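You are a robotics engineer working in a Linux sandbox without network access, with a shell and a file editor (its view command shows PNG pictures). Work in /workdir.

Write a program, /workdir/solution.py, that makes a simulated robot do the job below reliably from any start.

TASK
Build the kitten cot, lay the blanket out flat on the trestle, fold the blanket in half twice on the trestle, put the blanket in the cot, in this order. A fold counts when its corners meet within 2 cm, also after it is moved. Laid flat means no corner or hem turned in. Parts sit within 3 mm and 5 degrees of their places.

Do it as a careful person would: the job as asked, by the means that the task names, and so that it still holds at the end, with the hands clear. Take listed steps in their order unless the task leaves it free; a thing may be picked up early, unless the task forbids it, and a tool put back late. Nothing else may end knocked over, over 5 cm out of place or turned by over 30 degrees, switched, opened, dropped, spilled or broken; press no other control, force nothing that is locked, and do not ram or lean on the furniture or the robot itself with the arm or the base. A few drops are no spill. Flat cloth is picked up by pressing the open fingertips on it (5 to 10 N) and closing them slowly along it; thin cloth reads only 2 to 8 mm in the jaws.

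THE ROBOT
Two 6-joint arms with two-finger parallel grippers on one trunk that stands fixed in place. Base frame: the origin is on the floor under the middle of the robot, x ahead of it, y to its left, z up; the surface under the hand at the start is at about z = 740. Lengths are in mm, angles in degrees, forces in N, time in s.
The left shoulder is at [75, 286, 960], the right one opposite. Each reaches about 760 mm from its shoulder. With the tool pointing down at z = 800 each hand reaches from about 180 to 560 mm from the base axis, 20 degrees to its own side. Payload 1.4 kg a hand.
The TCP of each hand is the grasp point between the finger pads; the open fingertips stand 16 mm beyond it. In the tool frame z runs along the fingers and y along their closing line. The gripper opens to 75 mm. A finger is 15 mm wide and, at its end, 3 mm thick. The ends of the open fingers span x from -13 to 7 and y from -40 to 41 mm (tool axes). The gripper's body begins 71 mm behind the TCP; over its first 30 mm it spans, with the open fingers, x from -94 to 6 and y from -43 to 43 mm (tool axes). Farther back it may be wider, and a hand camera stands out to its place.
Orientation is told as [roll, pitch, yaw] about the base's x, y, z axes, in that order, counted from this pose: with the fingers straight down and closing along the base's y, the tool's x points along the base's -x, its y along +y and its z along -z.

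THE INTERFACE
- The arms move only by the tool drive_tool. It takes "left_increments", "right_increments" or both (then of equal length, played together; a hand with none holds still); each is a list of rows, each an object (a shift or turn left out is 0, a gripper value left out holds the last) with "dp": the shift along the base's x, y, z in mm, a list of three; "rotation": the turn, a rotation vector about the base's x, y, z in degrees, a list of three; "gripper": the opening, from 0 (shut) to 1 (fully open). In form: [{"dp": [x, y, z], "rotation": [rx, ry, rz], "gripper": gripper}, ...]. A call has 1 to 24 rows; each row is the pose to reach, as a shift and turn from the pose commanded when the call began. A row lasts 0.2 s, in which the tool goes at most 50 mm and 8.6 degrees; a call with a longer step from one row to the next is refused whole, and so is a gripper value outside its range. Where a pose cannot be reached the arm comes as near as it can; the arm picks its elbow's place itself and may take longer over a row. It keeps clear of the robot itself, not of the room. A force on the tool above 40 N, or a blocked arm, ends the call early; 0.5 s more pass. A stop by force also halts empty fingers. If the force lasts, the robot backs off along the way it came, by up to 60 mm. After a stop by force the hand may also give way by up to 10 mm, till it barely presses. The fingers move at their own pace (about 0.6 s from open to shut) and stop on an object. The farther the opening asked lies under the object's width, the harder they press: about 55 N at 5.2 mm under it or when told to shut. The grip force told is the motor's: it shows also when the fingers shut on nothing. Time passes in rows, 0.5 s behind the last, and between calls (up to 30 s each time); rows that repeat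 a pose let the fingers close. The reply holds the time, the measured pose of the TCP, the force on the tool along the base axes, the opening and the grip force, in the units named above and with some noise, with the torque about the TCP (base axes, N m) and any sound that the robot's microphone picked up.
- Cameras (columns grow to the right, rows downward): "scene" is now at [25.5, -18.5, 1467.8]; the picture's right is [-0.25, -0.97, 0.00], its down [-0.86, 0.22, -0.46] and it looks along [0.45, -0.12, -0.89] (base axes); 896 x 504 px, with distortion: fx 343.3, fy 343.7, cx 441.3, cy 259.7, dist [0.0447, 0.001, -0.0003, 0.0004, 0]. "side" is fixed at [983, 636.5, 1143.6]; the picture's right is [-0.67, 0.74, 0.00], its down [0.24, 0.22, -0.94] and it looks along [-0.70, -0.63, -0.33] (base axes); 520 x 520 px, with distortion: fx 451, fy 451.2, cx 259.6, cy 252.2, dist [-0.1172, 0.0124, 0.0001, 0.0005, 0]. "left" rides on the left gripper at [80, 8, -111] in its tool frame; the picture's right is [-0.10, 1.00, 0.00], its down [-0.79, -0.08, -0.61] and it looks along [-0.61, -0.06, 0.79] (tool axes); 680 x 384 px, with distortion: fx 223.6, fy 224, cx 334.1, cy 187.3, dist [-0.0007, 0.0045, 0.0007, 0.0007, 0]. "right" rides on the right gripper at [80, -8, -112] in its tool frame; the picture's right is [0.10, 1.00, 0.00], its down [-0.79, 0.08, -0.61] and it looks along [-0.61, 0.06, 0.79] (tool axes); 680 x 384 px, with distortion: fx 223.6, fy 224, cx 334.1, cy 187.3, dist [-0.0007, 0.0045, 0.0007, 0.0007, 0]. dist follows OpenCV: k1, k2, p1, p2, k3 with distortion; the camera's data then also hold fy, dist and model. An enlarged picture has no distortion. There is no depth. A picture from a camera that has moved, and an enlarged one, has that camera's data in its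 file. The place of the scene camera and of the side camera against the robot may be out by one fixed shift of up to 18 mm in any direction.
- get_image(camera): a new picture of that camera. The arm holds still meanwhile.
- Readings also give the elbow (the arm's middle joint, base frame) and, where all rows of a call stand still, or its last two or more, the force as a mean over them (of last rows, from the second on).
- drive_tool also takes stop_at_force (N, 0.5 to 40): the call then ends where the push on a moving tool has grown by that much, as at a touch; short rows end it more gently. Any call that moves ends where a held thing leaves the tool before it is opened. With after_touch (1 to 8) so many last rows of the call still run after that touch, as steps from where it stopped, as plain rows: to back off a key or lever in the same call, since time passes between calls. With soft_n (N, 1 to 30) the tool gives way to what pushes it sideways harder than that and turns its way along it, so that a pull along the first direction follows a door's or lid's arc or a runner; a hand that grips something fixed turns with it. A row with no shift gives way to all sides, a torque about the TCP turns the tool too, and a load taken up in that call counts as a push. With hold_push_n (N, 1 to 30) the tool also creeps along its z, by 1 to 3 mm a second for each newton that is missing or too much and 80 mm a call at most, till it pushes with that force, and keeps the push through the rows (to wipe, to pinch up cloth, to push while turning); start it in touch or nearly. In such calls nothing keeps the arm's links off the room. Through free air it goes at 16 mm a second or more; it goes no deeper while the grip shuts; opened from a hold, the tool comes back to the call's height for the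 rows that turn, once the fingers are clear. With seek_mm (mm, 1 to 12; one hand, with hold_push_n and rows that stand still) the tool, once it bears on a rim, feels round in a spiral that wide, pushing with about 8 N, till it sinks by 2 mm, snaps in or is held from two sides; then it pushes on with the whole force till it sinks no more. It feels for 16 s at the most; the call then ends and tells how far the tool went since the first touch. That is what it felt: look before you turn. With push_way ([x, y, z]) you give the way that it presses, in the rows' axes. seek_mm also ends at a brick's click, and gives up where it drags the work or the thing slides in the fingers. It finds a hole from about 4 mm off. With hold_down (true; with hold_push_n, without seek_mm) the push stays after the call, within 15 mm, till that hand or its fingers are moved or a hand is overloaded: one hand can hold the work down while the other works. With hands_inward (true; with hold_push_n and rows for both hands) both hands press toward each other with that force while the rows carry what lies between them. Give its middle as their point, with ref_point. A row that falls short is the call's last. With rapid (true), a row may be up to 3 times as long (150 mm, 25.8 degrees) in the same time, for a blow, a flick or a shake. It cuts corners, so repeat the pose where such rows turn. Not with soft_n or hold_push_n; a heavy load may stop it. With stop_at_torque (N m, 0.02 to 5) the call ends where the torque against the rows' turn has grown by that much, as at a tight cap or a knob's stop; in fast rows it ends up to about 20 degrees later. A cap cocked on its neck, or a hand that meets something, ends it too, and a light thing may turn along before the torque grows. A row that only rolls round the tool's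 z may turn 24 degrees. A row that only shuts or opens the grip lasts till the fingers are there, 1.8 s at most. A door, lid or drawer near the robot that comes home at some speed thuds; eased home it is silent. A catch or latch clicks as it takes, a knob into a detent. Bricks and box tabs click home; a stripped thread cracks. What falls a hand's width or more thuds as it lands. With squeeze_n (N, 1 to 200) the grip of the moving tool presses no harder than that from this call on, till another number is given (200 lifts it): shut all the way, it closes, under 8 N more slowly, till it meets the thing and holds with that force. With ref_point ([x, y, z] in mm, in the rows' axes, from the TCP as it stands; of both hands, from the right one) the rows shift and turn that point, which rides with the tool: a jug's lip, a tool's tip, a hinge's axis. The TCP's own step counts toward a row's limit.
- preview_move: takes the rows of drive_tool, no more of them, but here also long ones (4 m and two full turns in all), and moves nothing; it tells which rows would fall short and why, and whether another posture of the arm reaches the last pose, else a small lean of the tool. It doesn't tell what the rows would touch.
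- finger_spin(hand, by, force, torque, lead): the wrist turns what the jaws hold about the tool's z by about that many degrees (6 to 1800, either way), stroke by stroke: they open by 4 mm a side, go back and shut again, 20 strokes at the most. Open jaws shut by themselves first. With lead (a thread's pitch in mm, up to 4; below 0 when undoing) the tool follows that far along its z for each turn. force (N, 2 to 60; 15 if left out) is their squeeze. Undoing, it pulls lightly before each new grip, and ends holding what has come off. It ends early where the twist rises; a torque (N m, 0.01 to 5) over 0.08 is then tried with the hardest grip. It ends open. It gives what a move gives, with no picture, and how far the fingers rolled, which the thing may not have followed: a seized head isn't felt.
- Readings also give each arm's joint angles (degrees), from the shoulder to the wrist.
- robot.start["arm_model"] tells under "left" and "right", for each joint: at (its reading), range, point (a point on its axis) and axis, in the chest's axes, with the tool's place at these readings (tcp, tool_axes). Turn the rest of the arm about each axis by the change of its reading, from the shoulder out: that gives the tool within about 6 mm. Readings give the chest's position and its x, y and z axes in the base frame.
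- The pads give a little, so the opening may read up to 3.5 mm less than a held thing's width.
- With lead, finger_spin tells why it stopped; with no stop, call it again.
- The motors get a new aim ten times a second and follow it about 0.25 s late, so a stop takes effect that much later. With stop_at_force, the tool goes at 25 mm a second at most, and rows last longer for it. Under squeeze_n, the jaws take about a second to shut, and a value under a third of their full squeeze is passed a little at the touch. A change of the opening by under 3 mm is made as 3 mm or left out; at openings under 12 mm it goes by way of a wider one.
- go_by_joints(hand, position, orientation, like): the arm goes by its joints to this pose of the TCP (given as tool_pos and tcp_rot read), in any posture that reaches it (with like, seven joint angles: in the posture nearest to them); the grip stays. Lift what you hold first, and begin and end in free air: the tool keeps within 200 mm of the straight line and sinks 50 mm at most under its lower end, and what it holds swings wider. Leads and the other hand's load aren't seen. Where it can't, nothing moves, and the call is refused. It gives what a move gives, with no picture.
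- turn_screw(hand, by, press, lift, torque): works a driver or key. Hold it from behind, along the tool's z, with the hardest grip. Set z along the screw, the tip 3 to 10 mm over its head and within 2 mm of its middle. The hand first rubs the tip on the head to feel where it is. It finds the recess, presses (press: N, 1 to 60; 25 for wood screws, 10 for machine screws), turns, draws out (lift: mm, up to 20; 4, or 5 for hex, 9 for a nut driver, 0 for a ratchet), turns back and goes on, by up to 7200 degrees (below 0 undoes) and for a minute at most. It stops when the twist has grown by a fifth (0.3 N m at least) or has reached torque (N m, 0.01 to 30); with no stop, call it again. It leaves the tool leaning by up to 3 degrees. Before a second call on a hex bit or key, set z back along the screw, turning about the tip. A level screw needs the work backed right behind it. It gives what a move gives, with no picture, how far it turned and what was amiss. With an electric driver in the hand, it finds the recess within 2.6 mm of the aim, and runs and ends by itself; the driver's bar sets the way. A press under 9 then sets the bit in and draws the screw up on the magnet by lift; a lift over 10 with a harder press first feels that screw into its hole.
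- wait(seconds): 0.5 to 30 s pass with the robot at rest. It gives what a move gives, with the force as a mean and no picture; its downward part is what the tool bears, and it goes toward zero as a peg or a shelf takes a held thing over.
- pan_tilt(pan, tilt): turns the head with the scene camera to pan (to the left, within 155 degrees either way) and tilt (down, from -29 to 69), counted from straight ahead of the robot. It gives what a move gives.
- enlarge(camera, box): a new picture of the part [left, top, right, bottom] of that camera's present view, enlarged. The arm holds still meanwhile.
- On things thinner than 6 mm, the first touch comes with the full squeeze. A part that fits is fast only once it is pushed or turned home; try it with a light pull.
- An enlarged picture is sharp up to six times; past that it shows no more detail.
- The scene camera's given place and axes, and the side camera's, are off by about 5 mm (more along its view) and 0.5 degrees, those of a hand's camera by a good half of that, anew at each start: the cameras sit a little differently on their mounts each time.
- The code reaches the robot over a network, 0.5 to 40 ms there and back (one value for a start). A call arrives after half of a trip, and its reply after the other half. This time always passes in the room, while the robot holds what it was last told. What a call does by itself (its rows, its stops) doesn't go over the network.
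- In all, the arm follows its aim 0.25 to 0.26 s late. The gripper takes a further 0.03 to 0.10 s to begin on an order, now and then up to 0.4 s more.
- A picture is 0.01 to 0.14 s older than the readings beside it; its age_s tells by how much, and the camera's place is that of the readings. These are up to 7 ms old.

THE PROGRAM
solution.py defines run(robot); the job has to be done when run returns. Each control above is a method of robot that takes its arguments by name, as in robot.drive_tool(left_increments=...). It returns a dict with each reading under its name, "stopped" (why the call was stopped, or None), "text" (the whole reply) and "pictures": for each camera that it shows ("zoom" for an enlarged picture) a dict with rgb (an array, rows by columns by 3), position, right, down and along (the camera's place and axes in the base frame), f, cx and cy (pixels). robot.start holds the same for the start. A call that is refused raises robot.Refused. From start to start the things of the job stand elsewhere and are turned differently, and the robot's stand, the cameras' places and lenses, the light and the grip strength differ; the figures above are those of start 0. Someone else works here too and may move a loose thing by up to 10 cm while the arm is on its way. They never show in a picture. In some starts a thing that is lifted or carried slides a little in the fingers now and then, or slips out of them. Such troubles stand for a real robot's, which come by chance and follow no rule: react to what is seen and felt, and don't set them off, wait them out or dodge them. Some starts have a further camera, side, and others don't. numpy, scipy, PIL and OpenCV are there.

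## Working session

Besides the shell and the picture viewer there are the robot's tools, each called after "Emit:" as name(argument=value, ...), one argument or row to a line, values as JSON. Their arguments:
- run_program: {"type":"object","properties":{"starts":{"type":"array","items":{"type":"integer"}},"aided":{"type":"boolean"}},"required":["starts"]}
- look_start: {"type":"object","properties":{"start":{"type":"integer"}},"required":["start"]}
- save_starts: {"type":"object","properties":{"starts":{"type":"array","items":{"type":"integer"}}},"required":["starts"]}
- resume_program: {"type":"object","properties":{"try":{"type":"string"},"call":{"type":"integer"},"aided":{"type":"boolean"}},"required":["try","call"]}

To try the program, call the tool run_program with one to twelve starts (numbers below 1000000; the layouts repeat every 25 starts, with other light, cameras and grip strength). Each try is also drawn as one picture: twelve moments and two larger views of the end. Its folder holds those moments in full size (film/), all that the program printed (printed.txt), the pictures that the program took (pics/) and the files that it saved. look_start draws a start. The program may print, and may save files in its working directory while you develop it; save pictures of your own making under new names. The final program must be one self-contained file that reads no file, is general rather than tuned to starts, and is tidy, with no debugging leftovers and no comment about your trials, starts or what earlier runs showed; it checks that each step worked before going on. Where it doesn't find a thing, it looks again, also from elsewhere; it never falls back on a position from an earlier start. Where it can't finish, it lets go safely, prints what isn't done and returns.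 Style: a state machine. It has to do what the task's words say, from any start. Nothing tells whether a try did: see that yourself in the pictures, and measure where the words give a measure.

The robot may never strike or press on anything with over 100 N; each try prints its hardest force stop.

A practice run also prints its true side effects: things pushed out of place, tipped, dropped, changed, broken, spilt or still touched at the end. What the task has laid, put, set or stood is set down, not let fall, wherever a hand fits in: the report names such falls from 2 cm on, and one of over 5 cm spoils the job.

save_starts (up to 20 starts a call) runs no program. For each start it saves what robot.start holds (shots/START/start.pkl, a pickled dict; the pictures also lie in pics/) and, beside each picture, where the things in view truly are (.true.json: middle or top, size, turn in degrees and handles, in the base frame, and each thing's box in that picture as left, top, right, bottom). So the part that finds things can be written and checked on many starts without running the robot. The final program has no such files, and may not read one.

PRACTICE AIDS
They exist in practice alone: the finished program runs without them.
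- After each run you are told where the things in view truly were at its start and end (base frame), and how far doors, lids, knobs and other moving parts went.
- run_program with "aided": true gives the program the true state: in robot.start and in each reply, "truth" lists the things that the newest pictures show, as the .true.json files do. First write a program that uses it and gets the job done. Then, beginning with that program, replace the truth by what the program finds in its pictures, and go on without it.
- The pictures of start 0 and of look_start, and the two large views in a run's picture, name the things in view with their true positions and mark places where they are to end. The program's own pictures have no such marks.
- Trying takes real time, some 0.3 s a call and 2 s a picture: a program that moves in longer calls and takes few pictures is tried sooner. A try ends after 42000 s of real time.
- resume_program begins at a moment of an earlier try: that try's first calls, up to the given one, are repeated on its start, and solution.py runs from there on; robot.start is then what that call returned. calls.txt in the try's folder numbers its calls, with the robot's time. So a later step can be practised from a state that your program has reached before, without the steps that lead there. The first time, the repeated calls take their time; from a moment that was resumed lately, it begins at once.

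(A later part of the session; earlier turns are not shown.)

View /workdir/runs/137_start127979/film.png

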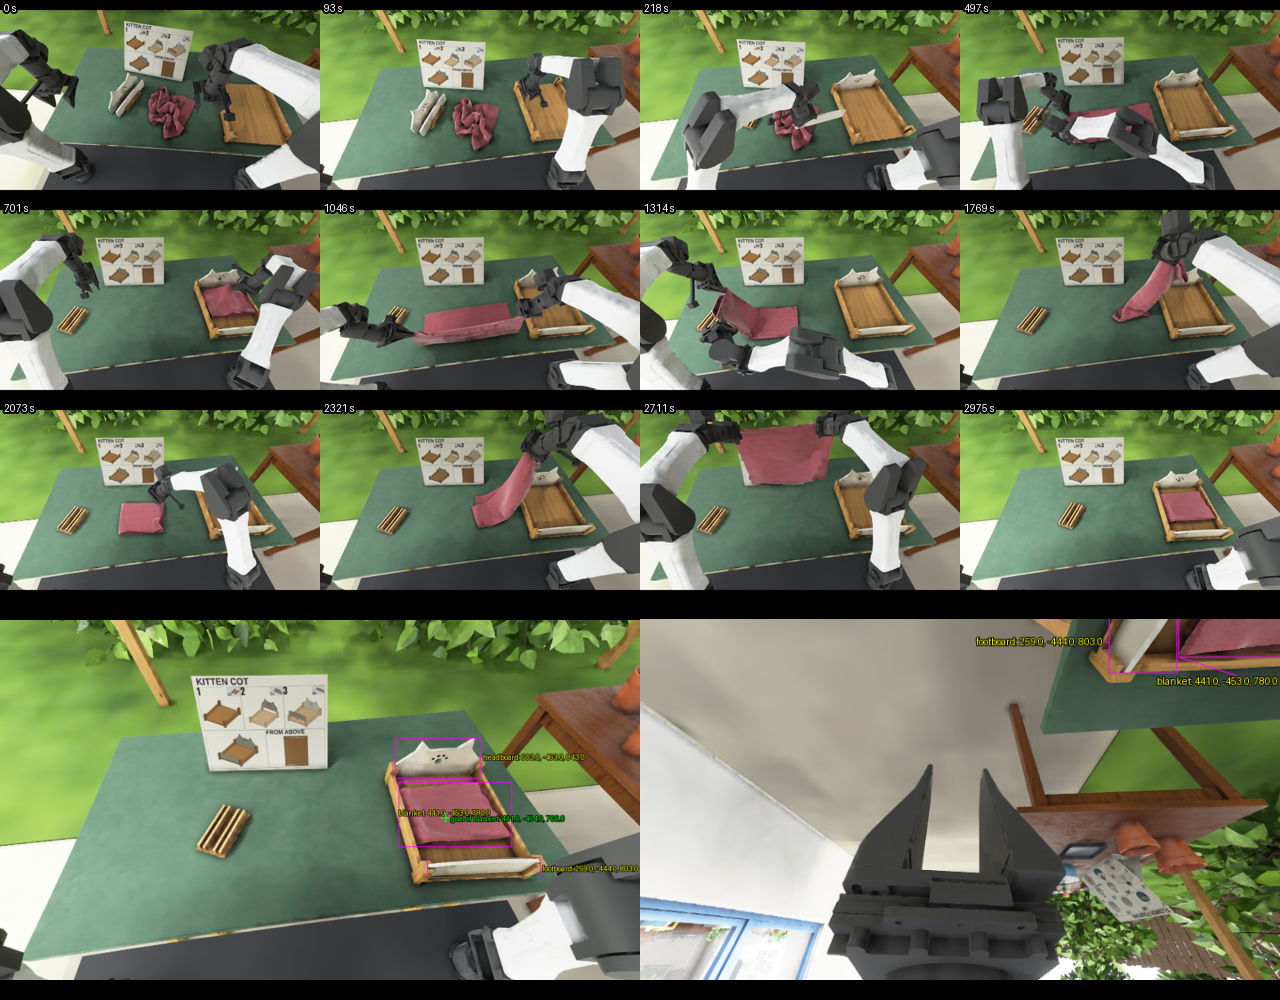

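```bash
cd /workdir && cat src/i_fold.py
```

```text
# ---------------------------------------------------------------- folding

Q = dict(crease=25, deep=43, lead={1: (-13, -10, 0), -1: (7, -13, 0)}, lead2={1: (9, 0, 0), -1: (-6, -15, 0)}, ldepth=55, rslant=20, inset=18, splay=45, nod=30, short=26, drag=20, low=22, aside=3, gap=36, tilt=30, stroke=15)


def rectangle(outline, way):
    """Where the four sides of an outline meet, counter-clockwise from the near right as seen along a heading."""
    points = outline.points[:, :2]
    box = cv2.boxPoints(cv2.minAreaRect(points.astype(np.float32))).astype(float)
    box = np.array([box[np.argmax(unit(box - box.mean(0)) @ toward(way + angle)[:2])] for angle in (-135, -45, 45, 135)])

    def side(start, end, across):
        run, inset = (points - start) @ unit(end - start), (points - start) @ unit(across - start)
        near = points[(inset < 50) & (run > 35) & (run < 120)]
        if len(near) < 10:
            raise Trouble("the blanket doesn't lie as a rectangle")
        x, y, *point = cv2.fitLine(near.astype(np.float32), cv2.DIST_HUBER, 0, 0.01, 0.01).ravel()
        return -y, x, np.dot((-y, x), point)

    lines = np.array([(side(corner, before, after), side(corner, after, before))
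                      for before, corner, after in zip(np.roll(box, 1, 0), box, np.roll(box, -1, 0))])
    return np.array([at_height(np.linalg.solve(pair[:, :2], pair[:, 2]), TABLE_Z) for pair in lines])


def misfit(outline, way, size):
    """By how many mm an outline's sides miss a size, and by how many it strays from sharp corners and fair sides."""
    if abs(outline.area / np.prod(size) - 1) < 0.2:
        with contextlib.suppress(Trouble):
            corners = rectangle(outline, way)
            sides = np.roll(corners, -1, 0) - corners
            dents = np.abs(np.cross(unit(sides), outline.points[:, None] - corners)[..., 2]).min(1)
            gaps = norm((outline.points[:, None] - corners)[..., :2]).min(0)
            trace("misfit", norm(sides), dents.max(), gaps)
            return np.abs(norm(sides) - np.tile(size, 2)).max(), max(dents.max() / 2, gaps.max())
    return np.inf, np.inf


def outer_corner(outline, corners):
    """The far right corner of the half-folded blanket, whichever layer sticks out there."""
    axes = turn(EZ, heading(corners[1] - corners[2]))
    rim = (outline.picture.raised(outline.points, TABLE_Z + 6) - corners[1]) @ axes
    return corners[1] + axes @ (*rim[norm(rim) < norm(rim).min() + 30, :2].max(0) - (12, 8), 0)


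def ridge(outline, way, level):
    """How clearly a ridge runs out from the corner where the two creases meet, as it does over a layer that is turned under.

    The cloth looks paler on the slope that faces away from the camera.
    """
    rim = outline.picture.raised(outline.points, level)
    closed, *ends = (at_height(apex(rim, way + angle), level) for angle in (-135, 135, -45))
    window = closed + np.dstack(np.meshgrid(np.linspace(0.17, 0.62, 120), np.linspace(0.1, 0.62, 105))) @ (ends - closed)
    red, _ = tints(sample(cv2.GaussianBlur(outline.picture.rgb, (0, 0), 0.8), outline.picture.pixels(window)), 3.0)
    return np.percentile(1 - red.min(0) / np.percentile(red, 80, 0), 35)


def layer_corners(picture, window):
    """The corners of stacked layers in a grid of points that runs outward along both hems.

    First comes that of the top layer, whose smooth face lies innermost, then those that stick out of the outline.
    """
    pixels, outward = picture.pixels(window), np.indices(window.shape[:2]).sum(0)
    rgb, shown = sample(cv2.GaussianBlur(picture.rgb, (0, 0), 0.6), pixels), picture.shows(pixels, 8)
    cloth, light = largest(sum(tints(rgb, 2.0)) > 0.2), np.log(rgb.sum(-1) + 30)
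    if not 0.15 < (cloth & shown).mean() < 0.85:
        raise Unseen("the blanket's corner is not in the picture")
    edges = np.hypot(*np.gradient(ndimage.gaussian_filter(light, 1) - ndimage.gaussian_filter(light, 3)))
    faces = ndimage.label(opened(cloth & shown & (edges < 3.8 * np.percentile(edges[cloth & shown], 30)), 9))[0]
    top = faces == np.argmax(np.bincount(faces.ravel(), ((faces > 0) * np.exp(-outward / 24)).ravel()))
    rim = tuple(max(cv2.findContours(cloth.view(np.uint8), cv2.RETR_EXTERNAL, cv2.CHAIN_APPROX_NONE)[0], key=len)[:, 0, ::-1].T)
    tips = signal.find_peaks(outward[rim], prominence=3)[0]
    hem = window[5, 5] - window[0, 0]
    return np.r_[[window[top][np.argmax(outward[top])] + hem], window[rim][tips[shown[rim][tips]]]]


class Fold:
    """The way of the hands that bring one edge of the lying blanket over onto the opposite one.

    corners run counter-clockwise from the right end of the edge that is lifted, as seen along the fold;
    sides tells for each hand whether it takes the left end (1) or the right one (-1).
    On its way up, the edge draws the rest of the blanket after it by a drag. Close to the robot's body it is pinched farther in.
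    """

    def __init__(self, outline, corners, sides, layers, drag, body):
        self.outline, self.sides, self.layers, self.drag = outline, sides, layers, drag
        run = corners[[1, 2]].mean(0) - corners[[0, 3]].mean(0)
        self.way, self.length = heading(run), norm(run)
        self.starts = {hand: corners[(3 + 3 * side) // 2] for hand, side in sides.items()}
        self.ends = {hand: corners[(3 + side) // 2] for hand, side in sides.items()}
        self.flaps, self.nips = {}, {}
        for hand, side in sides.items():
            loose, deeper = layers > 1 and side > 0, max(34 - body.distance(self.starts[hand] + 120 * EZ), 0) * (layers == 1)
            self.flaps[hand] = 19 + 4 * layers + deeper
            self.nips[hand] = corner_nip(self.starts[hand] + deeper * toward(self.way), self.way - 45 * side,
                                         Q["deep"] if loose else 38 + 6 * layers, step=P["step"] * loose).facing(self.way)

    def point(self, hand, corners, run, up):
        """The fingers at a crease gather more cloth, so they come down farther in."""
        inset = Q["inset"] + 22 * (corners is self.ends and self.layers > 1 > self.sides[hand])
        return corners[hand] + turn(EZ, self.way) @ (run, -self.sides[hand] * inset, up)

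    def station(self, hand, point, share, **options):
        """The fingers turn from the hanging cloth to the lying one as the share of it that lies grows."""
        side = self.sides[hand]
        care = (np.array([0.4, 0.15, 0.25]) + 0.5 * (share == 1)) * (1.4 ** side if self.layers > 1 else 1)
        return Station(point, self.way + Q["splay"] * side * share, -Q["nod"] * share, care, sway=-25 * side * (1 - share), **options)

    def tug(self):
        return {hand: [Station(self.point(hand, self.starts, 6, 24), nip.closing, care=(0.6, 0.3, 0.6), margin=4, give=15)]
                for hand, nip in self.nips.items()}

    def lift(self):
        lying, stations = self.length / 2 + 25, {}
        line, edge = self.length - self.drag - lying - 42, np.linspace(*self.ends.values(), 3)
        for hand, flap in self.flaps.items():
            free = self.length - flap
            high = np.interp(lying, *trailing(free, np.linspace(0, free - 1, 50)))
            course = [(12 + line / 4, 0.4 * high), (0.6 * line, 0.75 * high), (line, high), (line + 10, free - lying + 35)]
            stations[hand] = [self.station(hand, self.point(hand, self.starts, *stop), 0, give=30) for stop in course]
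            stations[hand][-1].shown = np.concatenate([edge - (self.drag + back) * toward(self.way) for back in (0, 30, 90)])
        return stations

    def descent(self, drag=0.0):
        stations = {}
        for hand, flap in self.flaps.items():
            free = self.length / 2 - flap
            course = [(*trailing(free, share * free, 0.25), share) for share in (0, 0.15, 0.4, 0.65)] + [(free, 11, 1)]
            stations[hand] = [self.station(hand, self.point(hand, self.ends, run - drag - self.length / 2, up + 6 * self.layers), share,
                                           opening=20, margin=4, give=0) for run, up, share in course]
        return stations

    def course(self):
        return {hand: self.lift()[hand][2:] + row[2::2] for hand, row in self.descent(self.drag).items()}

    def slide(self, hand, outline, drag):
        """How the corner that a hand is to meet has slid."""
        offsets = self.ends[hand] - self.outline.points
        return outline.follow(self.outline, (norm(offsets) < 260) & (offsets @ toward(self.way) < 160), shift(-drag * toward(self.way)))

    def gauge(self, hand, outline, hold):
        """Measures the flap in a hand by how far the taut cloth reaches from it."""
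        with contextlib.suppress(Unseen):
            end = apply(self.slide(hand, outline, 18), self.ends[hand])
            flap = (self.ends[hand] - self.starts[hand] - end + hold) @ toward(self.way)
            self.flaps[hand] += 0.4 * self.layers * (np.clip(flap, 12, 55) - self.flaps[hand])
        trace("flap", hand, self.flaps[hand], flap=(self, hand, outline, hold))

    def aim(self, outline, leads):
        """Follows the corners that are to be met, and gives them; a hidden one is taken to have slid like the other."""
        slides = {}
        for hand in HANDS:
            with contextlib.suppress(Unseen):
                slides[hand] = self.slide(hand, outline, self.drag)
                slides.setdefault(OTHER[hand], slides[hand])
        if not slides:
            raise Unseen("too little of the blanket's hem is in sight")
        self.way += np.mean([heading(slide[:3, 0]) for slide in slides.values()])
        met = {hand: apply(slides[hand], self.ends[hand]) for hand in HANDS}
        self.ends = {hand: met[hand] + turn(EZ, self.way) @ leads[side] for hand, side in self.sides.items()}
        return met


class Transfer:
    """The way of the hands that carry the folded blanket by the ends of its open long edge and lay it across the cot.

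    The right hand scoops up the four corners while the left one pins the layers behind them.
    """

    def __init__(self, outline, corners):
        way, rim = heading(corners[[0, 3]].mean(0) - corners[1:3].mean(0)), outline.picture.raised(outline.points, TABLE_Z + 12)
        low, high = np.percentile(rim @ turn(EZ, way), (5, 95), 0)
        self.start, self.length = frame(turn(EZ, way)) @ shift(low[0], (low[1] + high[1]) / 2, TABLE_Z), high[0] - low[0]
        self.inward, self.slants = way - 45, {"left": 45, "right": -Q["rslant"]}
        self.corner = apex(rim, self.inward)
        right = self.corner + 16 * toward(way - 90)
        self.pin = right + (P["scoop"] + Q["gap"]) * toward(way + self.slants["right"])
        self.nips = {"left": corner_nip(apex(rim, way + 45), way + self.slants["left"], Q["ldepth"], care=(2, 1, 4), step=P["rise"]),
                     "right": corner_nip(right, way + self.slants["right"], P["scoop"], care=(1, 2, 4), step=P["rise"])}
        self.holds = {hand: apply(inverse(self.start), nip.point) for hand, nip in self.nips.items()}
        self.hanging, self.last = self.length - self.holds["right"][0] + 17, (self.holds["right"][0] - Q["short"], Q["low"])

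    def slide(self):
        """The slide that brings the four corners within reach of the scoop and leaves room for the cot on their right."""
        reach = at_height(self.corner - 55 * toward(self.inward) - ARM_BASE["right"], 0)
        wanted = np.maximum(reach, 150 * EY)
        return wanted * min(475 / norm(wanted), 1) - reach

    def bed(self, cot):
        """Where in the cot the held edge is to lie."""
        beds = [cot @ frame(turn(EZ, way)) @ shift(10 - self.length / 2, -Q["aside"], COT_FLOOR) for way in (-90, 90)]
        return min(beds, key=lambda bed: bed[0, 0])

    def strain(self, cot):
        """How far the hands must stretch, huddle up to the body or turn, to lay the blanket in a cot that stands so."""
        bed = self.bed(cot)
        points = apply(bed, [[(run, hold[1], 0) for run in (self.length, 30)] for hold in self.holds.values()])
        reach = norm((points - [[ARM_BASE[hand]] for hand in self.holds])[..., :2])
        return (((np.maximum(reach - 560, 0) / 50) ** 2 + (np.maximum(270 - points[..., 0], 0) / 25) ** 2).sum()
                + ((heading(-bed[:3, 0]) + 12) / 15) ** 2)

    def stations(self, place, course):
        """Near the ground, the fingers turn so that the corners can fall flat from them."""
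        way, stations = heading(place[:3, 0]), {hand: [] for hand in HANDS}
        for run, up in course:
            low = np.clip(1.3 - up / 100, 0, 1)
            left, right = (apply(place, hold + (run - self.holds["right"][0], 0, up)) for hold in self.holds.values())
            options = dict(nod=Q["tilt"] * low, opening=20, margin=2, give=30 * (low == 0))
            closing = {hand: way + slant * low for hand, slant in self.slants.items()}
            stations["left"].append(Station(left + max(28 - up, 0) * EZ, closing["left"], care=(0.6, 0.2, 0.4), **options))
            stations["right"].append(Station(right, closing["right"], care=(0.7, 0.4, 0.6), sway=15 * (low - 1), **options))
        return stations

    def peel(self):
        return self.stations(self.start, [(100, 110)])

    def lift(self, cot):
        rise = self.stations(self.start, [(0.6 * self.length, self.hanging - 20), (0.6 * self.length, self.hanging + 110)])
        over = self.stations(self.bed(cot), [(0.6 * self.length, self.hanging + 85), (self.length + Q["drag"], self.hanging + 55)])
        return {hand: rise[hand] + over[hand] for hand in HANDS}

    def descent(self, cot):
        course = [trailing(self.hanging, share * self.hanging) for share in (0.01, 0.2, 0.4, 0.6, 0.75)]
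        course = [(self.length + Q["drag"] - run, up) for run, up in course if up > Q["low"] + 10]
        return self.stations(self.bed(cot), course + [self.last])

    def course(self, cot):
        """The stations that decide how to take hold; the right hand's camera is to be on the outside."""
        stations = {hand: self.lift(cot)[hand][1::2] + self.descent(cot)[hand][2:3] + self.descent(cot)[hand][-1:] for hand in HANDS}
        stations["right"][-1].flips = (0,)
        return stations

    def vacated(self):
        """The patch of the trestle that comes into view as the four corners are lifted off it."""
        patch = block(np.arange(6, 40, 2), np.arange(-30, 31, 2), [3])
        return self.corner + patch[np.abs(patch[:, 1]) < patch[:, 0]] @ turn(EZ, self.inward).T


class Folder:
    """Folds the flat blanket twice and lays it in the cot."""

    def __init__(self, cloth):
        self.cloth, self.rig, self.scene = cloth, cloth.rig, cloth.scene
        self.covered = None

    def peer(self, points, upward):
        """A close-up of some points by a hand's camera, from as near to a direction as an arm can manage."""
        rig, centre, best = self.rig, points.mean(0), (np.inf, None, None)
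        turns, heights = attitudes(range(-180, 180, 15), *[range(-72, 73, 12)] * 2)[1], np.arange(140, 300, 30)[:, None]
        for slant, hand in itertools.product((0, 0.25, 0.5, 0.8), HANDS):
            if best[0] < 3 + 12 * slant:
                break
            view, aside = rig.hand_views[hand], slant * unit(at_height(ARM_BASE[hand] - centre, 0))
            poses = np.array([frame(turns, centre + height * (upward + aside) - turns @ view.eye) for height in heights])
            offsets = norm((view.pixels((centre - poses[..., None, :3, 3]) @ turns)[..., 0, :] - (335, 90)) / (110, 20))
            poses, costs = poses[offsets < 2], (offsets ** 2 + heights / 100 + 12 * slant)[offsets < 2]
            costs += strain(rig, hand, poses, self.scene.boxes(), 75, 20)
            costs += np.abs(solve_arm(hand, poses)[0] - rig.posture(hand)).max(1) / 100
            if costs.min() < best[0]:
                best = costs.min(), hand, poses[np.argmin(costs)]
        cost, hand, pose = best
        if not np.isfinite(cost):
            raise Trouble("the blanket's corners can't be looked at")
        trace("peer", hand, cost, pose[:3, 3], pose[:3, 2])
        self.scene.make_way(hand, [pose])
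        rig.travel({hand: pose}, self.scene.boxes(), {hand: 75})
        return rig.close_up(points, 0, hand)

    def mismatch(self, outline, inward, layers, ground=TABLE_Z):
        """How far apart the corners of the layers are, at the corner of an outline from which a heading leads inward.

        The hem of a single layer shows on another only when it is seen from outside.
        """
        level, runs = ground + 3 * layers, np.arange(-52, 30, 1 / 3)
        window = (at_height(apex(outline.picture.raised(outline.points, level + layers), inward), level)
                  + np.dstack(np.meshgrid(runs, runs)) @ [toward(inward + 135), toward(inward - 135)])
        picture = self.peer(window[::35, ::35].reshape(-1, 3), EZ - 0.42 * (layers == 2) * toward(inward))
        corners = layer_corners(picture, window)
        trace("layers", corners=(picture, window, corners))
        corners[:1] = picture.raised(corners[:1], ground + 6 * layers)
        trace("mismatch", layers, inward, norm((corners[:, None] - corners)[..., :2]).max())
        return norm((corners[:, None] - corners)[..., :2]).max()

    def fold(self, folds, leads):
        """Makes the easiest of some folds; leads tell how far the corners are to land from those that are seen."""
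        cloth, rig = self.cloth, self.rig
        fold = min(folds, key=lambda fold: cloth.effort(fold.nips, fold.course())) if folds[1:] else folds[0]
        trace("fold", fold.sides, fold.ends)
        cloth.take(fold.nips, fold.course())
        cloth.carry(fold.tug(), pace=0.3)
        with contextlib.suppress(Unseen):
            outline = cloth.look()
            for hand in HANDS:
                fold.gauge(hand, outline, tip(rig.pose(hand)))
        cloth.carry(fold.lift(), pace=0.4)
        self.covered = fold.aim(cloth.look(), leads)["right"]
        cloth.lower(cloth.plan(fold.descent(), cloth.flips)[0],
                    {hand: (1 - side * (fold.layers - 1)) / 2 for hand, side in fold.sides.items()})
        trace("stage", stage=(cloth, fold), keep_at=(self, fold))
        cloth.let_go({hand: 15 * toward(fold.way + 45 * side) for hand, side in fold.sides.items()})

    def fold_once(self, outline, corners):
        """Folds the near half onto the far one, which it first draws within reach of both hands."""
        crease, back = (corners[[0, 3]] + corners[[1, 2]]) / 2, unit(corners[0] - corners[1])
        nearest = np.interp(corners[3, 1], (250, 300), (305, 255))
        drag = max(drag for drag in range(30, 221, 5) if drag == 30 or (self.scene.on_table(crease + drag * back, 45).all()
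                                                                        and (crease + drag * back)[:, 0].min() > nearest))
        self.fold([Fold(outline, corners, {"left": 1, "right": -1}, 1, drag, self.scene.body)], Q["lead"])

    def fold_twice(self, outline, corners, overhang):
        """Folds the left half onto the right one, aiming between its two corners, of which one may overhang the other."""
        corners[1] = outer_corner(outline, corners) - overhang / 2 + turn(EZ, self.cloth.way()) @ (4, -6, 0)
        drag = np.clip(-40 - corners[1, 1], 30, LONG / 2 - 15)
        folds = [Fold(outline, np.roll(corners, 1, 0), {"left": side, "right": -side}, 2, drag, self.scene.body) for side in (1, -1)]
        self.fold(folds, Q["lead2"])

    def draw_near(self, transfer):
        """Slides the folded blanket over the trestle; the soft arm trails its command by some way."""
        with self.cloth.pinned("left", transfer.corner + 130 * toward(transfer.inward), transfer.inward):
            self.rig.move({"left": shift(transfer.slide() + 25 * unit(transfer.slide())) @ self.rig.goal["left"]}, pace=0.3)

    def tuck_in(self, transfer):
        """Lays the folded blanket in the cot; tells where in the cot its four corners are."""
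        cloth, rig, cot = self.cloth, self.rig, self.scene.cot
        for hand, flip in cloth.plan(approaches(transfer.nips, transfer.course(cot)))[1].items():
            transfer.nips[hand].flips = (flip,)
        with cloth.pinned("left", transfer.pin, transfer.inward):
            cloth.take({"right": transfer.nips["right"]})
        picture = rig.close_up(transfer.vacated(), 90, "right")
        left_behind = sample(colour_masks(picture)["cloth"].astype(np.float32), picture.pixels(transfer.vacated())).mean()
        trace("taken", left_behind, tuck=cloth, marked=(picture, transfer.vacated()))
        if left_behind > 0.15:
            cloth.carry({"right": transfer.stations(transfer.start, [transfer.last])["right"]}, pace=0.4)
            raise Trouble("a layer of the blanket was left behind")
        cloth.take({"left": transfer.nips["left"]})
        cloth.carry(transfer.peel(), pace=0.4)
        trace("peeled", tuck=cloth)
        cloth.carry(transfer.lift(cot), pace=0.4)
        rig.stay(HANDS, bias=rig.sag(HANDS, 0.7), rows=4)
        trace("over", tuck=cloth, keep_at=(self, transfer))
        cloth.carry(transfer.descent(cot), pace=0.4)
        trace("laid", tuck=cloth)
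        out = heading(transfer.bed(cot)[:3, 0]) + 180
        cloth.let_go({hand: Q["stroke"] * toward(out + slant) for hand, slant in transfer.slants.items()})
        return apply(inverse(cot) @ transfer.bed(cot), transfer.holds["right"])
```

```bash
cd /workdir && cat src/d_rig.py; cat dev/beds.py; cat dev/tucks.py; ls runs/137_start133627; ls runs/137_start133627/pics | tail -30; nproc; free -g
```

```text
# ---------------------------------------------------------------- the robot


class Trouble(Exception):
    """A step did not work out."""


class Stopped(Trouble):
    """The robot ended a move early."""


class Short(Stopped):
    """An arm did not get all the way."""


class Unseen(Trouble):
    """A thing was not found in the pictures."""


class Calibration:
    """How an arm's readings differ from where it is: a shift, and a zero and a gain for each joint."""

    SPREAD = np.r_[12, 12, 6, 0.5, 0.5, 0.5, 3, 3, 3, np.full(6, 0.008)]
    MIDDLE = np.array([0, 30, 90, 40, 0, 0])

    def __init__(self, hand, values=np.zeros(15)):
        self.hand, self.values = hand, values

    def _error(self, joints):
        return self.values[3:9] + self.values[9:] * (joints - self.MIDDLE)

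    def joints(self, told):
        joints = solve_arm(self.hand, shift(self.values[:3]) @ told)[0]
        return joints + self._error(joints)

    def told(self, joints):
        return shift(-self.values[:3]) @ tool_pose(self.hand, joints - self._error(joints))

    def bodies(self, joints):
        """The arm's balls where they are, and where the robot, which guards its arms by its readings, takes them to be."""
        centres, radii = arm_balls(self.hand, joints - self._error(joints), 50)
        return arm_balls(self.hand, joints, 50), (centres - self.values[:3], radii)


class Rig:
    """Moves the arms to absolute poses and takes pictures, both corrected by what it has measured."""

    ROW_MM, ROW_DEGREES, ROWS = 46.0, 7.8, 24
    STIFFNESS = np.array([80.0, 80.0, 80.0, 10.0, 10.0, 10.0]) * 1000

    def __init__(self, robot):
        self.robot = robot
        self.reading = robot.start
        self.calibration = {hand: Calibration(hand) for hand in HANDS}
        self.bias = unbiased(HANDS)
        self.command = {hand: self.told(hand) for hand in HANDS}
        self.sent, self.goal, self.queue = dict(self.command), dict(self.command), []
        self.opening = {hand: self.gap(hand) for hand in HANDS}
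        self.load = {hand: () for hand in HANDS}
        self.gains, self.correction = np.ones(3), np.eye(4)
        self.view = Picture(robot.start["pictures"]["scene"])
        self.hand_views = {hand: Picture(robot.start["pictures"][hand], correction=inverse(self.told(hand)))
                           for hand in HANDS}

    def told(self, hand):
        rotation = Rotation.from_euler("xyz", self.reading[hand + "_tcp_rot"], True).as_matrix()
        return frame(rotation @ DOWN, self.reading[hand + "_tool_pos"])

    def solve(self, hand, poses):
        joints, slack = solve_arm(hand, poses)
        return joints, np.minimum(slack, solve_arm(hand, self.calibration[hand].told(joints))[1])

    def joints(self, hand):
        return self.calibration[hand].joints(self.told(hand))

    def pose(self, hand):
        return tool_pose(hand, self.joints(hand))

    def gap(self, hand):
        return self.reading[hand + "_finger_gap"]

    def posture(self, hand):
        return solve_arm(hand, self.goal[hand])[0]

    def balls(self, hand):
        return arm_balls(hand, self.posture(hand), self.opening[hand], self.load[hand])

    def lean(self, hand, force):
        """The added bias with which the soft joints push with a force at the fingertips."""
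        tips = tip(tool_pose(hand, self.posture(hand) + np.r_[np.zeros((1, 6)), 0.1 * np.eye(6)]))
        return np.degrees((tips[1:] - tips[0]) / np.radians(0.1) @ force / self.STIFFNESS)

    def play(self, paths, grips=None, pace=1.0, bias=None, rows=1, more=False, **options):
        """Plays joint paths of equal length together, easing in and out.

        grips gives a hand's opening, or its openings spread over the move; bias the joint angles
        by which the command is to lie past the path's end. With more, the move goes out with the next one.
        """
        bias = {hand: (bias or {}).get(hand, self.bias[hand]) for hand in paths}
        motor, effort = {}, 1e-6
        for hand, path in paths.items():
            aims = solve_arm(hand, self.calibration[hand].told(path))[0]
            first = solve_arm(hand, self.command[hand])[0] - aims[0]
            motor[hand] = np.clip(aims + np.linspace(first, bias[hand], len(path)), *MOTOR_RANGE[hand].T)
            poses = tool_pose(hand, motor[hand])
            turns = Rotation.from_matrix(poses[1:, :3, :3] @ poses[:-1, :3, :3].swapaxes(1, 2)).magnitude()
            effort = np.maximum.reduce([effort + 0 * turns, np.degrees(turns) / self.ROW_DEGREES,
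                                        norm(np.diff(poses[:, :3, 3], axis=0)) / self.ROW_MM / pace,
                                        np.abs(np.diff(motor[hand], axis=0)).max(1) / 12.0])
        spent = np.r_[0, np.cumsum(effort)]
        rows = max(rows, int(np.ceil(spent[-1] + min(2.0, 1.5 * np.sqrt(spent[-1])))))
        speeds = np.minimum(np.minimum(np.arange(1, rows + 1), np.arange(rows, 0, -1)), 3)
        while spent[-1] * speeds.max() / speeds.sum() > 1:
            speeds = np.insert(speeds, len(speeds) // 2, speeds.max())
        marks = spent[-1] * np.cumsum(speeds) / speeds.sum()
        rows = [{} for _ in marks]
        for hand, path in paths.items():
            track = tool_pose(hand, np.stack([np.interp(marks, spent, q) for q in motor[hand].T], 1))
            grip = np.ravel((grips or {}).get(hand, self.opening[hand]))
            openings = np.interp(np.linspace(0, 1, len(marks) + 1)[1:], np.linspace(0, 1, len(grip)), grip)
            for row, pose, opening in zip(rows, track, openings):
                row[hand] = pose, opening
            self.command[hand], self.opening[hand] = rows[-1][hand]
            self.goal[hand], self.bias[hand] = tool_pose(hand, path[-1]), bias[hand]
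        self.queue += rows
        while self.queue and not more:
            self._send(options)

    def _send(self, options):
        rows, self.queue = self.queue[:self.ROWS], self.queue[self.ROWS:]
        hands = [hand for hand in HANDS if any(hand in row for row in rows)]
        increments = {}
        for hand in hands:
            start, step = self.sent[hand], {"dp": [0, 0, 0]}
            for row in rows:
                if hand in row:
                    pose, opening = row[hand]
                    step = {"dp": (pose[:3, 3] - start[:3, 3]).round(3).tolist(),
                            "rotation": turn_vector(pose[:3, :3] @ start[:3, :3].T).round(3).tolist(),
                            "gripper": float(np.clip(opening / 75.0, 0, 1))}
                    self.sent[hand] = pose
                increments.setdefault(hand + "_increments", []).append(step)
        try:
            self.reading = self.robot.drive_tool(**increments, **options)
            stop = self.reading["stopped"]
        except self.robot.Refused as refusal:
            stop = "a move was refused: %s" % refusal
        if stop or "out of reach" in self.reading["text"]:
            self.queue = []
            for hand in HANDS:
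                self.stand(hand)
            raise Stopped(stop) if stop else Short("a pose was out of reach")

    def stand(self, hand):
        """Commands a hand to where it is, so that its command is known again after a stop."""
        pose, reading = self.told(hand), self.reading
        with contextlib.suppress(self.robot.Refused):
            self.reading = self.robot.go_by_joints(hand=hand, position=reading[hand + "_tool_pos"],
                                                   orientation=reading[hand + "_tcp_rot"], like=reading[hand + "_joint angles"])
        trace("stand", hand, self.reading is not reading, apart(pose, self.told(hand)))
        self.sent[hand] = self.command[hand] = pose
        self.goal[hand], self.bias[hand] = tool_pose(hand, self.calibration[hand].joints(pose)), np.zeros(6)
        self.opening[hand] = self.gap(hand) * (self.reading[hand + "_grasp_force"] < 10)

    def move(self, goals, grips=None, **options):
        """Moves hands in straight lines, each to a pose or through equally many poses."""
        self.play({hand: solve_arm(hand, dense([self.goal[hand], *np.reshape(goal, (-1, 4, 4))]))[0]
                   for hand, goal in goals.items()}, grips, **options)

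    def stay(self, hands, grips=None, **options):
        self.move({hand: self.goal[hand] for hand in hands}, grips, **options)

    def sag(self, hands, share=1.0):
        """The bias that takes out what leaves the hands off their goals."""
        return {hand: np.clip(self.bias[hand] + share * (self.posture(hand) - self.joints(hand)),
                              -MOST_BIAS, MOST_BIAS) for hand in hands}

    def settle(self, hands, tolerance=2.0, rounds=3):
        probes = np.array([(0, 0, 16), (60, 0, 0), (0, 60, 0)])
        for _ in range(rounds):
            off = [hand for hand in hands
                   if norm(apply(self.goal[hand], probes) - apply(self.pose(hand), probes)).max() > tolerance]
            if off:
                self.stay(off, bias=self.sag(off))

    def detours(self, hand, start, end):
        """Pairs of postures to pass on the way: the straight way first, then ever wider ones."""
        rng, thirds, ends = np.random.default_rng(0), np.linspace(start, end, 4)[1:3], tool_pose(hand, np.array([start, end]))
        yield thirds
        for attempt in range(1, 300):
            lift = np.array([0, -1, -0.3, 0, 0, 0]) * min(attempt, 4) * 6
            stray = (rng.normal(size=6) + 0.5 * rng.normal(size=(2, 6))) * min(max(attempt - 4, 0) ** 0.7 * 2, 40)
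            stops = np.clip(thirds + lift + stray, *(MOTOR_RANGE[hand] + (6, -6)).T)
            yield stops
            aside = shift(rng.normal((0, 0, 40), min(30 + 2 * attempt, 110), (2, 3)))
            joints, slack = self.solve(hand, aside @ ends @ shift(-50 * EZ))
            yield np.where(slack[:, None] > 5, joints, stops)

    def route(self, hand, end, boxes, opening, margin):
        """A clear joint path to a posture; None if there is none."""
        start, other = self.posture(hand), self.balls(OTHER[hand])

        def room(path):
            balls = arm_balls(hand, path, opening, self.load[hand])
            return np.minimum(clearance(balls, boxes), between(balls, other) - 24)

        shares = np.linspace(0, 1, 49)
        ends = np.minimum(room(np.array([start, end])) - 2, margin)
        needed = np.interp(shares, [0, 0.25, 0.75, 1], [ends[0], margin, margin, ends[1]])
        if between(arm_balls(hand, end, opening), other) < -15:
            return None
        for stops in self.detours(hand, start, end):
            path = np.stack([np.interp(shares, np.linspace(0, 1, 4), q) for q in np.r_[[start], stops, [end]].T], 1)
            wrists = arm_points(hand, path)[0][:, 3] - ARM_BASE[hand]
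            ahead = wrists[:, 0] * np.cos(np.radians(path[:, 0])) + wrists[:, 1] * np.sin(np.radians(path[:, 0]))
            if ahead.min() > min(80, ahead[0] - 1, ahead[-1] - 1) and (room(path) >= needed).all():
                return path
        return None if margin < 15 else self.route(hand, end, boxes, opening, margin / 2)

    def travel(self, goals, boxes, grips=None, **options):
        """Takes hands through free air to poses, together where their ways are clear of each other."""
        openings = {**self.opening, **(grips or {})}
        paths = {hand: self.route(hand, solve_arm(hand, pose)[0], boxes, openings[hand], 26) for hand, pose in goals.items()}
        paths = {hand: path for hand, path in paths.items() if path is not None}
        if not paths:
            raise Trouble("no clear way for the arm")
        if len(paths) == 2:
            gaps = between(*(arm_balls(hand, paths[hand], 75, self.load[hand]) for hand in HANDS))
            if gaps.min() < min(35, gaps[0] - 2, gaps[-1] - 2):
                paths.popitem()
        self.play(paths, grips, bias=unbiased(hand for hand in paths if not len(self.load[hand])), **options)
        if len(paths) < len(goals):
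            self.travel({hand: pose for hand, pose in goals.items() if hand not in paths}, boxes, grips, **options)

    def look(self):
        self.view = Picture(self.robot.get_image(camera="scene")["pictures"]["scene"], self.gains, self.correction)
        return self.view

    def close_up(self, points, margin=4, camera="scene"):
        view, gains, correction = self.view, self.gains, self.correction
        if camera in HANDS:
            view, gains, correction = self.hand_views[camera], 1.0, self.pose(camera) @ inverse(self.told(camera))
            points = apply(inverse(self.pose(camera)), points)
        pixels = view.pixels(points)
        low = np.clip(pixels.min(0) - margin, 0, view.size - 20)
        high = np.clip(pixels.max(0) + margin, low + 20, view.size)
        reply = self.robot.enlarge(camera=camera, box=[int(v) for v in np.r_[low, high]])
        return Picture(reply["pictures"]["zoom"], gains, correction)


def unbiased(hands):
    return {hand: np.zeros(6) for hand in hands}


def dense(poses, steps=8):
    """Tool poses between the given ones, with the fingertips going in straight lines."""
    ends = np.asarray(poses) @ shift(TIP)
    between_them = [blend(a, b, (i + 1) / steps) for a, b in zip(ends, ends[1:]) for i in range(steps)]
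    return np.array([ends[0]] + between_them) @ shift(-TIP)
import sys; sys.path.insert(0,'/workdir/dev')
from tucks import *
def beds():
    for s,n,a,b in tucks(136):
        if b: yield f'{s}/{n}',Picture(load(b)),s in('587414','666786')
    for d in sorted(glob.glob('/workdir/runs/13[123]_start*')):
        L=open(d+'/log.txt').read(); ns=[int(x) for x in re.findall(r'\[(\d+) [^\]]*\] STATE CHECK_BED',L)]
        for n in ns:
            f=f'{d}/z{n:04d}.pkl'
            if os.path.exists(f):
                tag,ps,R,C=pickle.load(open(f,'rb')); yield d[-3:]+f'/{n}',pic(ps[0]),False
import re
def rim_of(p):
    m=largest(sum(tints(p.rgb,2.0))>0.3); c=max(cv2.findContours(m.view(np.uint8),cv2.RETR_EXTERNAL,cv2.CHAIN_APPROX_NONE)[0],key=len)[:,0]
    return p.on_level(c,788)
if __name__=='__main__':
    out=[];ims=[]
    for name,p,bad in beds():
        rim=rim_of(p); K=np.array([apex(rim,a) for a in (-135,135,-45,45)])  # far left, far right, near left, near right
        u,v=np.meshgrid(np.linspace(0,1,265),np.linspace(0,1,205)); W=np.dstack([(1-u)*(1-v),u*(1-v),(1-u)*v,u*v])@K; W[...,2]=788
        rgb=sample(cv2.GaussianBlur(p.rgb,(0,0),.8),p.pixels(W)); out.append((name,rgb,bad))
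        l=np.log(cv2.GaussianBlur(rgb,(0,0),2)+5); l=l-np.median(l,(0,1))
        ims.append(label(np.ascontiguousarray(np.clip(128+l*500,0,255).astype(np.uint8))[::1,::1],name+('BAD' if bad else '')))
    pickle.dump(out,open('/tmp/beds.pkl','wb')); print(len(out)); mosaic([cv2.resize(i,(228,176)) for i in ims],8)
import sys,json; sys.path.insert(0,'/workdir/dev')
from lib import *
def load(f):
    d=json.load(open(f[:-3]+'json')); d['rgb']=cv2.imread(f)[...,::-1]; return d
def tucks(run):
    for d in sorted(glob.glob(f'/workdir/runs/{run}_start*')):
        fs=sorted(glob.glob(d+'/pics/*_zoom.png'),key=lambda f:int(os.path.basename(f).split('_')[0])); n=[int(os.path.basename(f).split('_')[0]) for f in fs]
        hand=[json.load(open(f[:-3]+'json'))['position'][2]<1300 for f in fs]
        for i in range(30,len(fs)-3):
            if hand[i] and not hand[i-1] and not hand[i+1] and n[i]-n[i-1]>=7 and n[i]>250:
                yield d.split('start')[1],n[i],fs[i],fs[i+1] if n[i+1]-n[i]>11 else None
if __name__=='__main__':
    T=list(tucks(sys.argv[1])); print(len(T),[(t[0],t[1],bool(t[3])) for t in T])
    ims=[]
    for s,n,a,b in T:
        ims.append(label(cv2.resize(load(a)['rgb'],(300,200),interpolation=cv2.INTER_AREA),f'{s}/{n}'))
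        ims.append(cv2.resize(load(b)['rgb'],(300,200),interpolation=cv2.INTER_AREA) if b else np.zeros((200,300,3),np.uint8))
    mosaic(ims,6)
calls.txt
film
film.png
pics
printed.txt
solution.py
579_zoom.json
579_zoom.png
581_zoom.json
581_zoom.png
588_zoom.json
588_zoom.png
590_zoom.json
590_zoom.png
598_zoom.json
598_zoom.png
612_zoom.json
612_zoom.png
613_zoom.json
613_zoom.png
615_zoom.json
615_zoom.png
617_zoom.json
617_zoom.png
618_zoom.json
618_zoom.png
622_zoom.json
622_zoom.png
629_zoom.json
629_zoom.png
630_zoom.json
630_zoom.png
638_zoom.json
638_zoom.png
641_scene.json
641_scene.png
2
               total        used        free      shared  buff/cache   available
Mem:               3           0           3           0           0           3
Swap:              0           0           0
```

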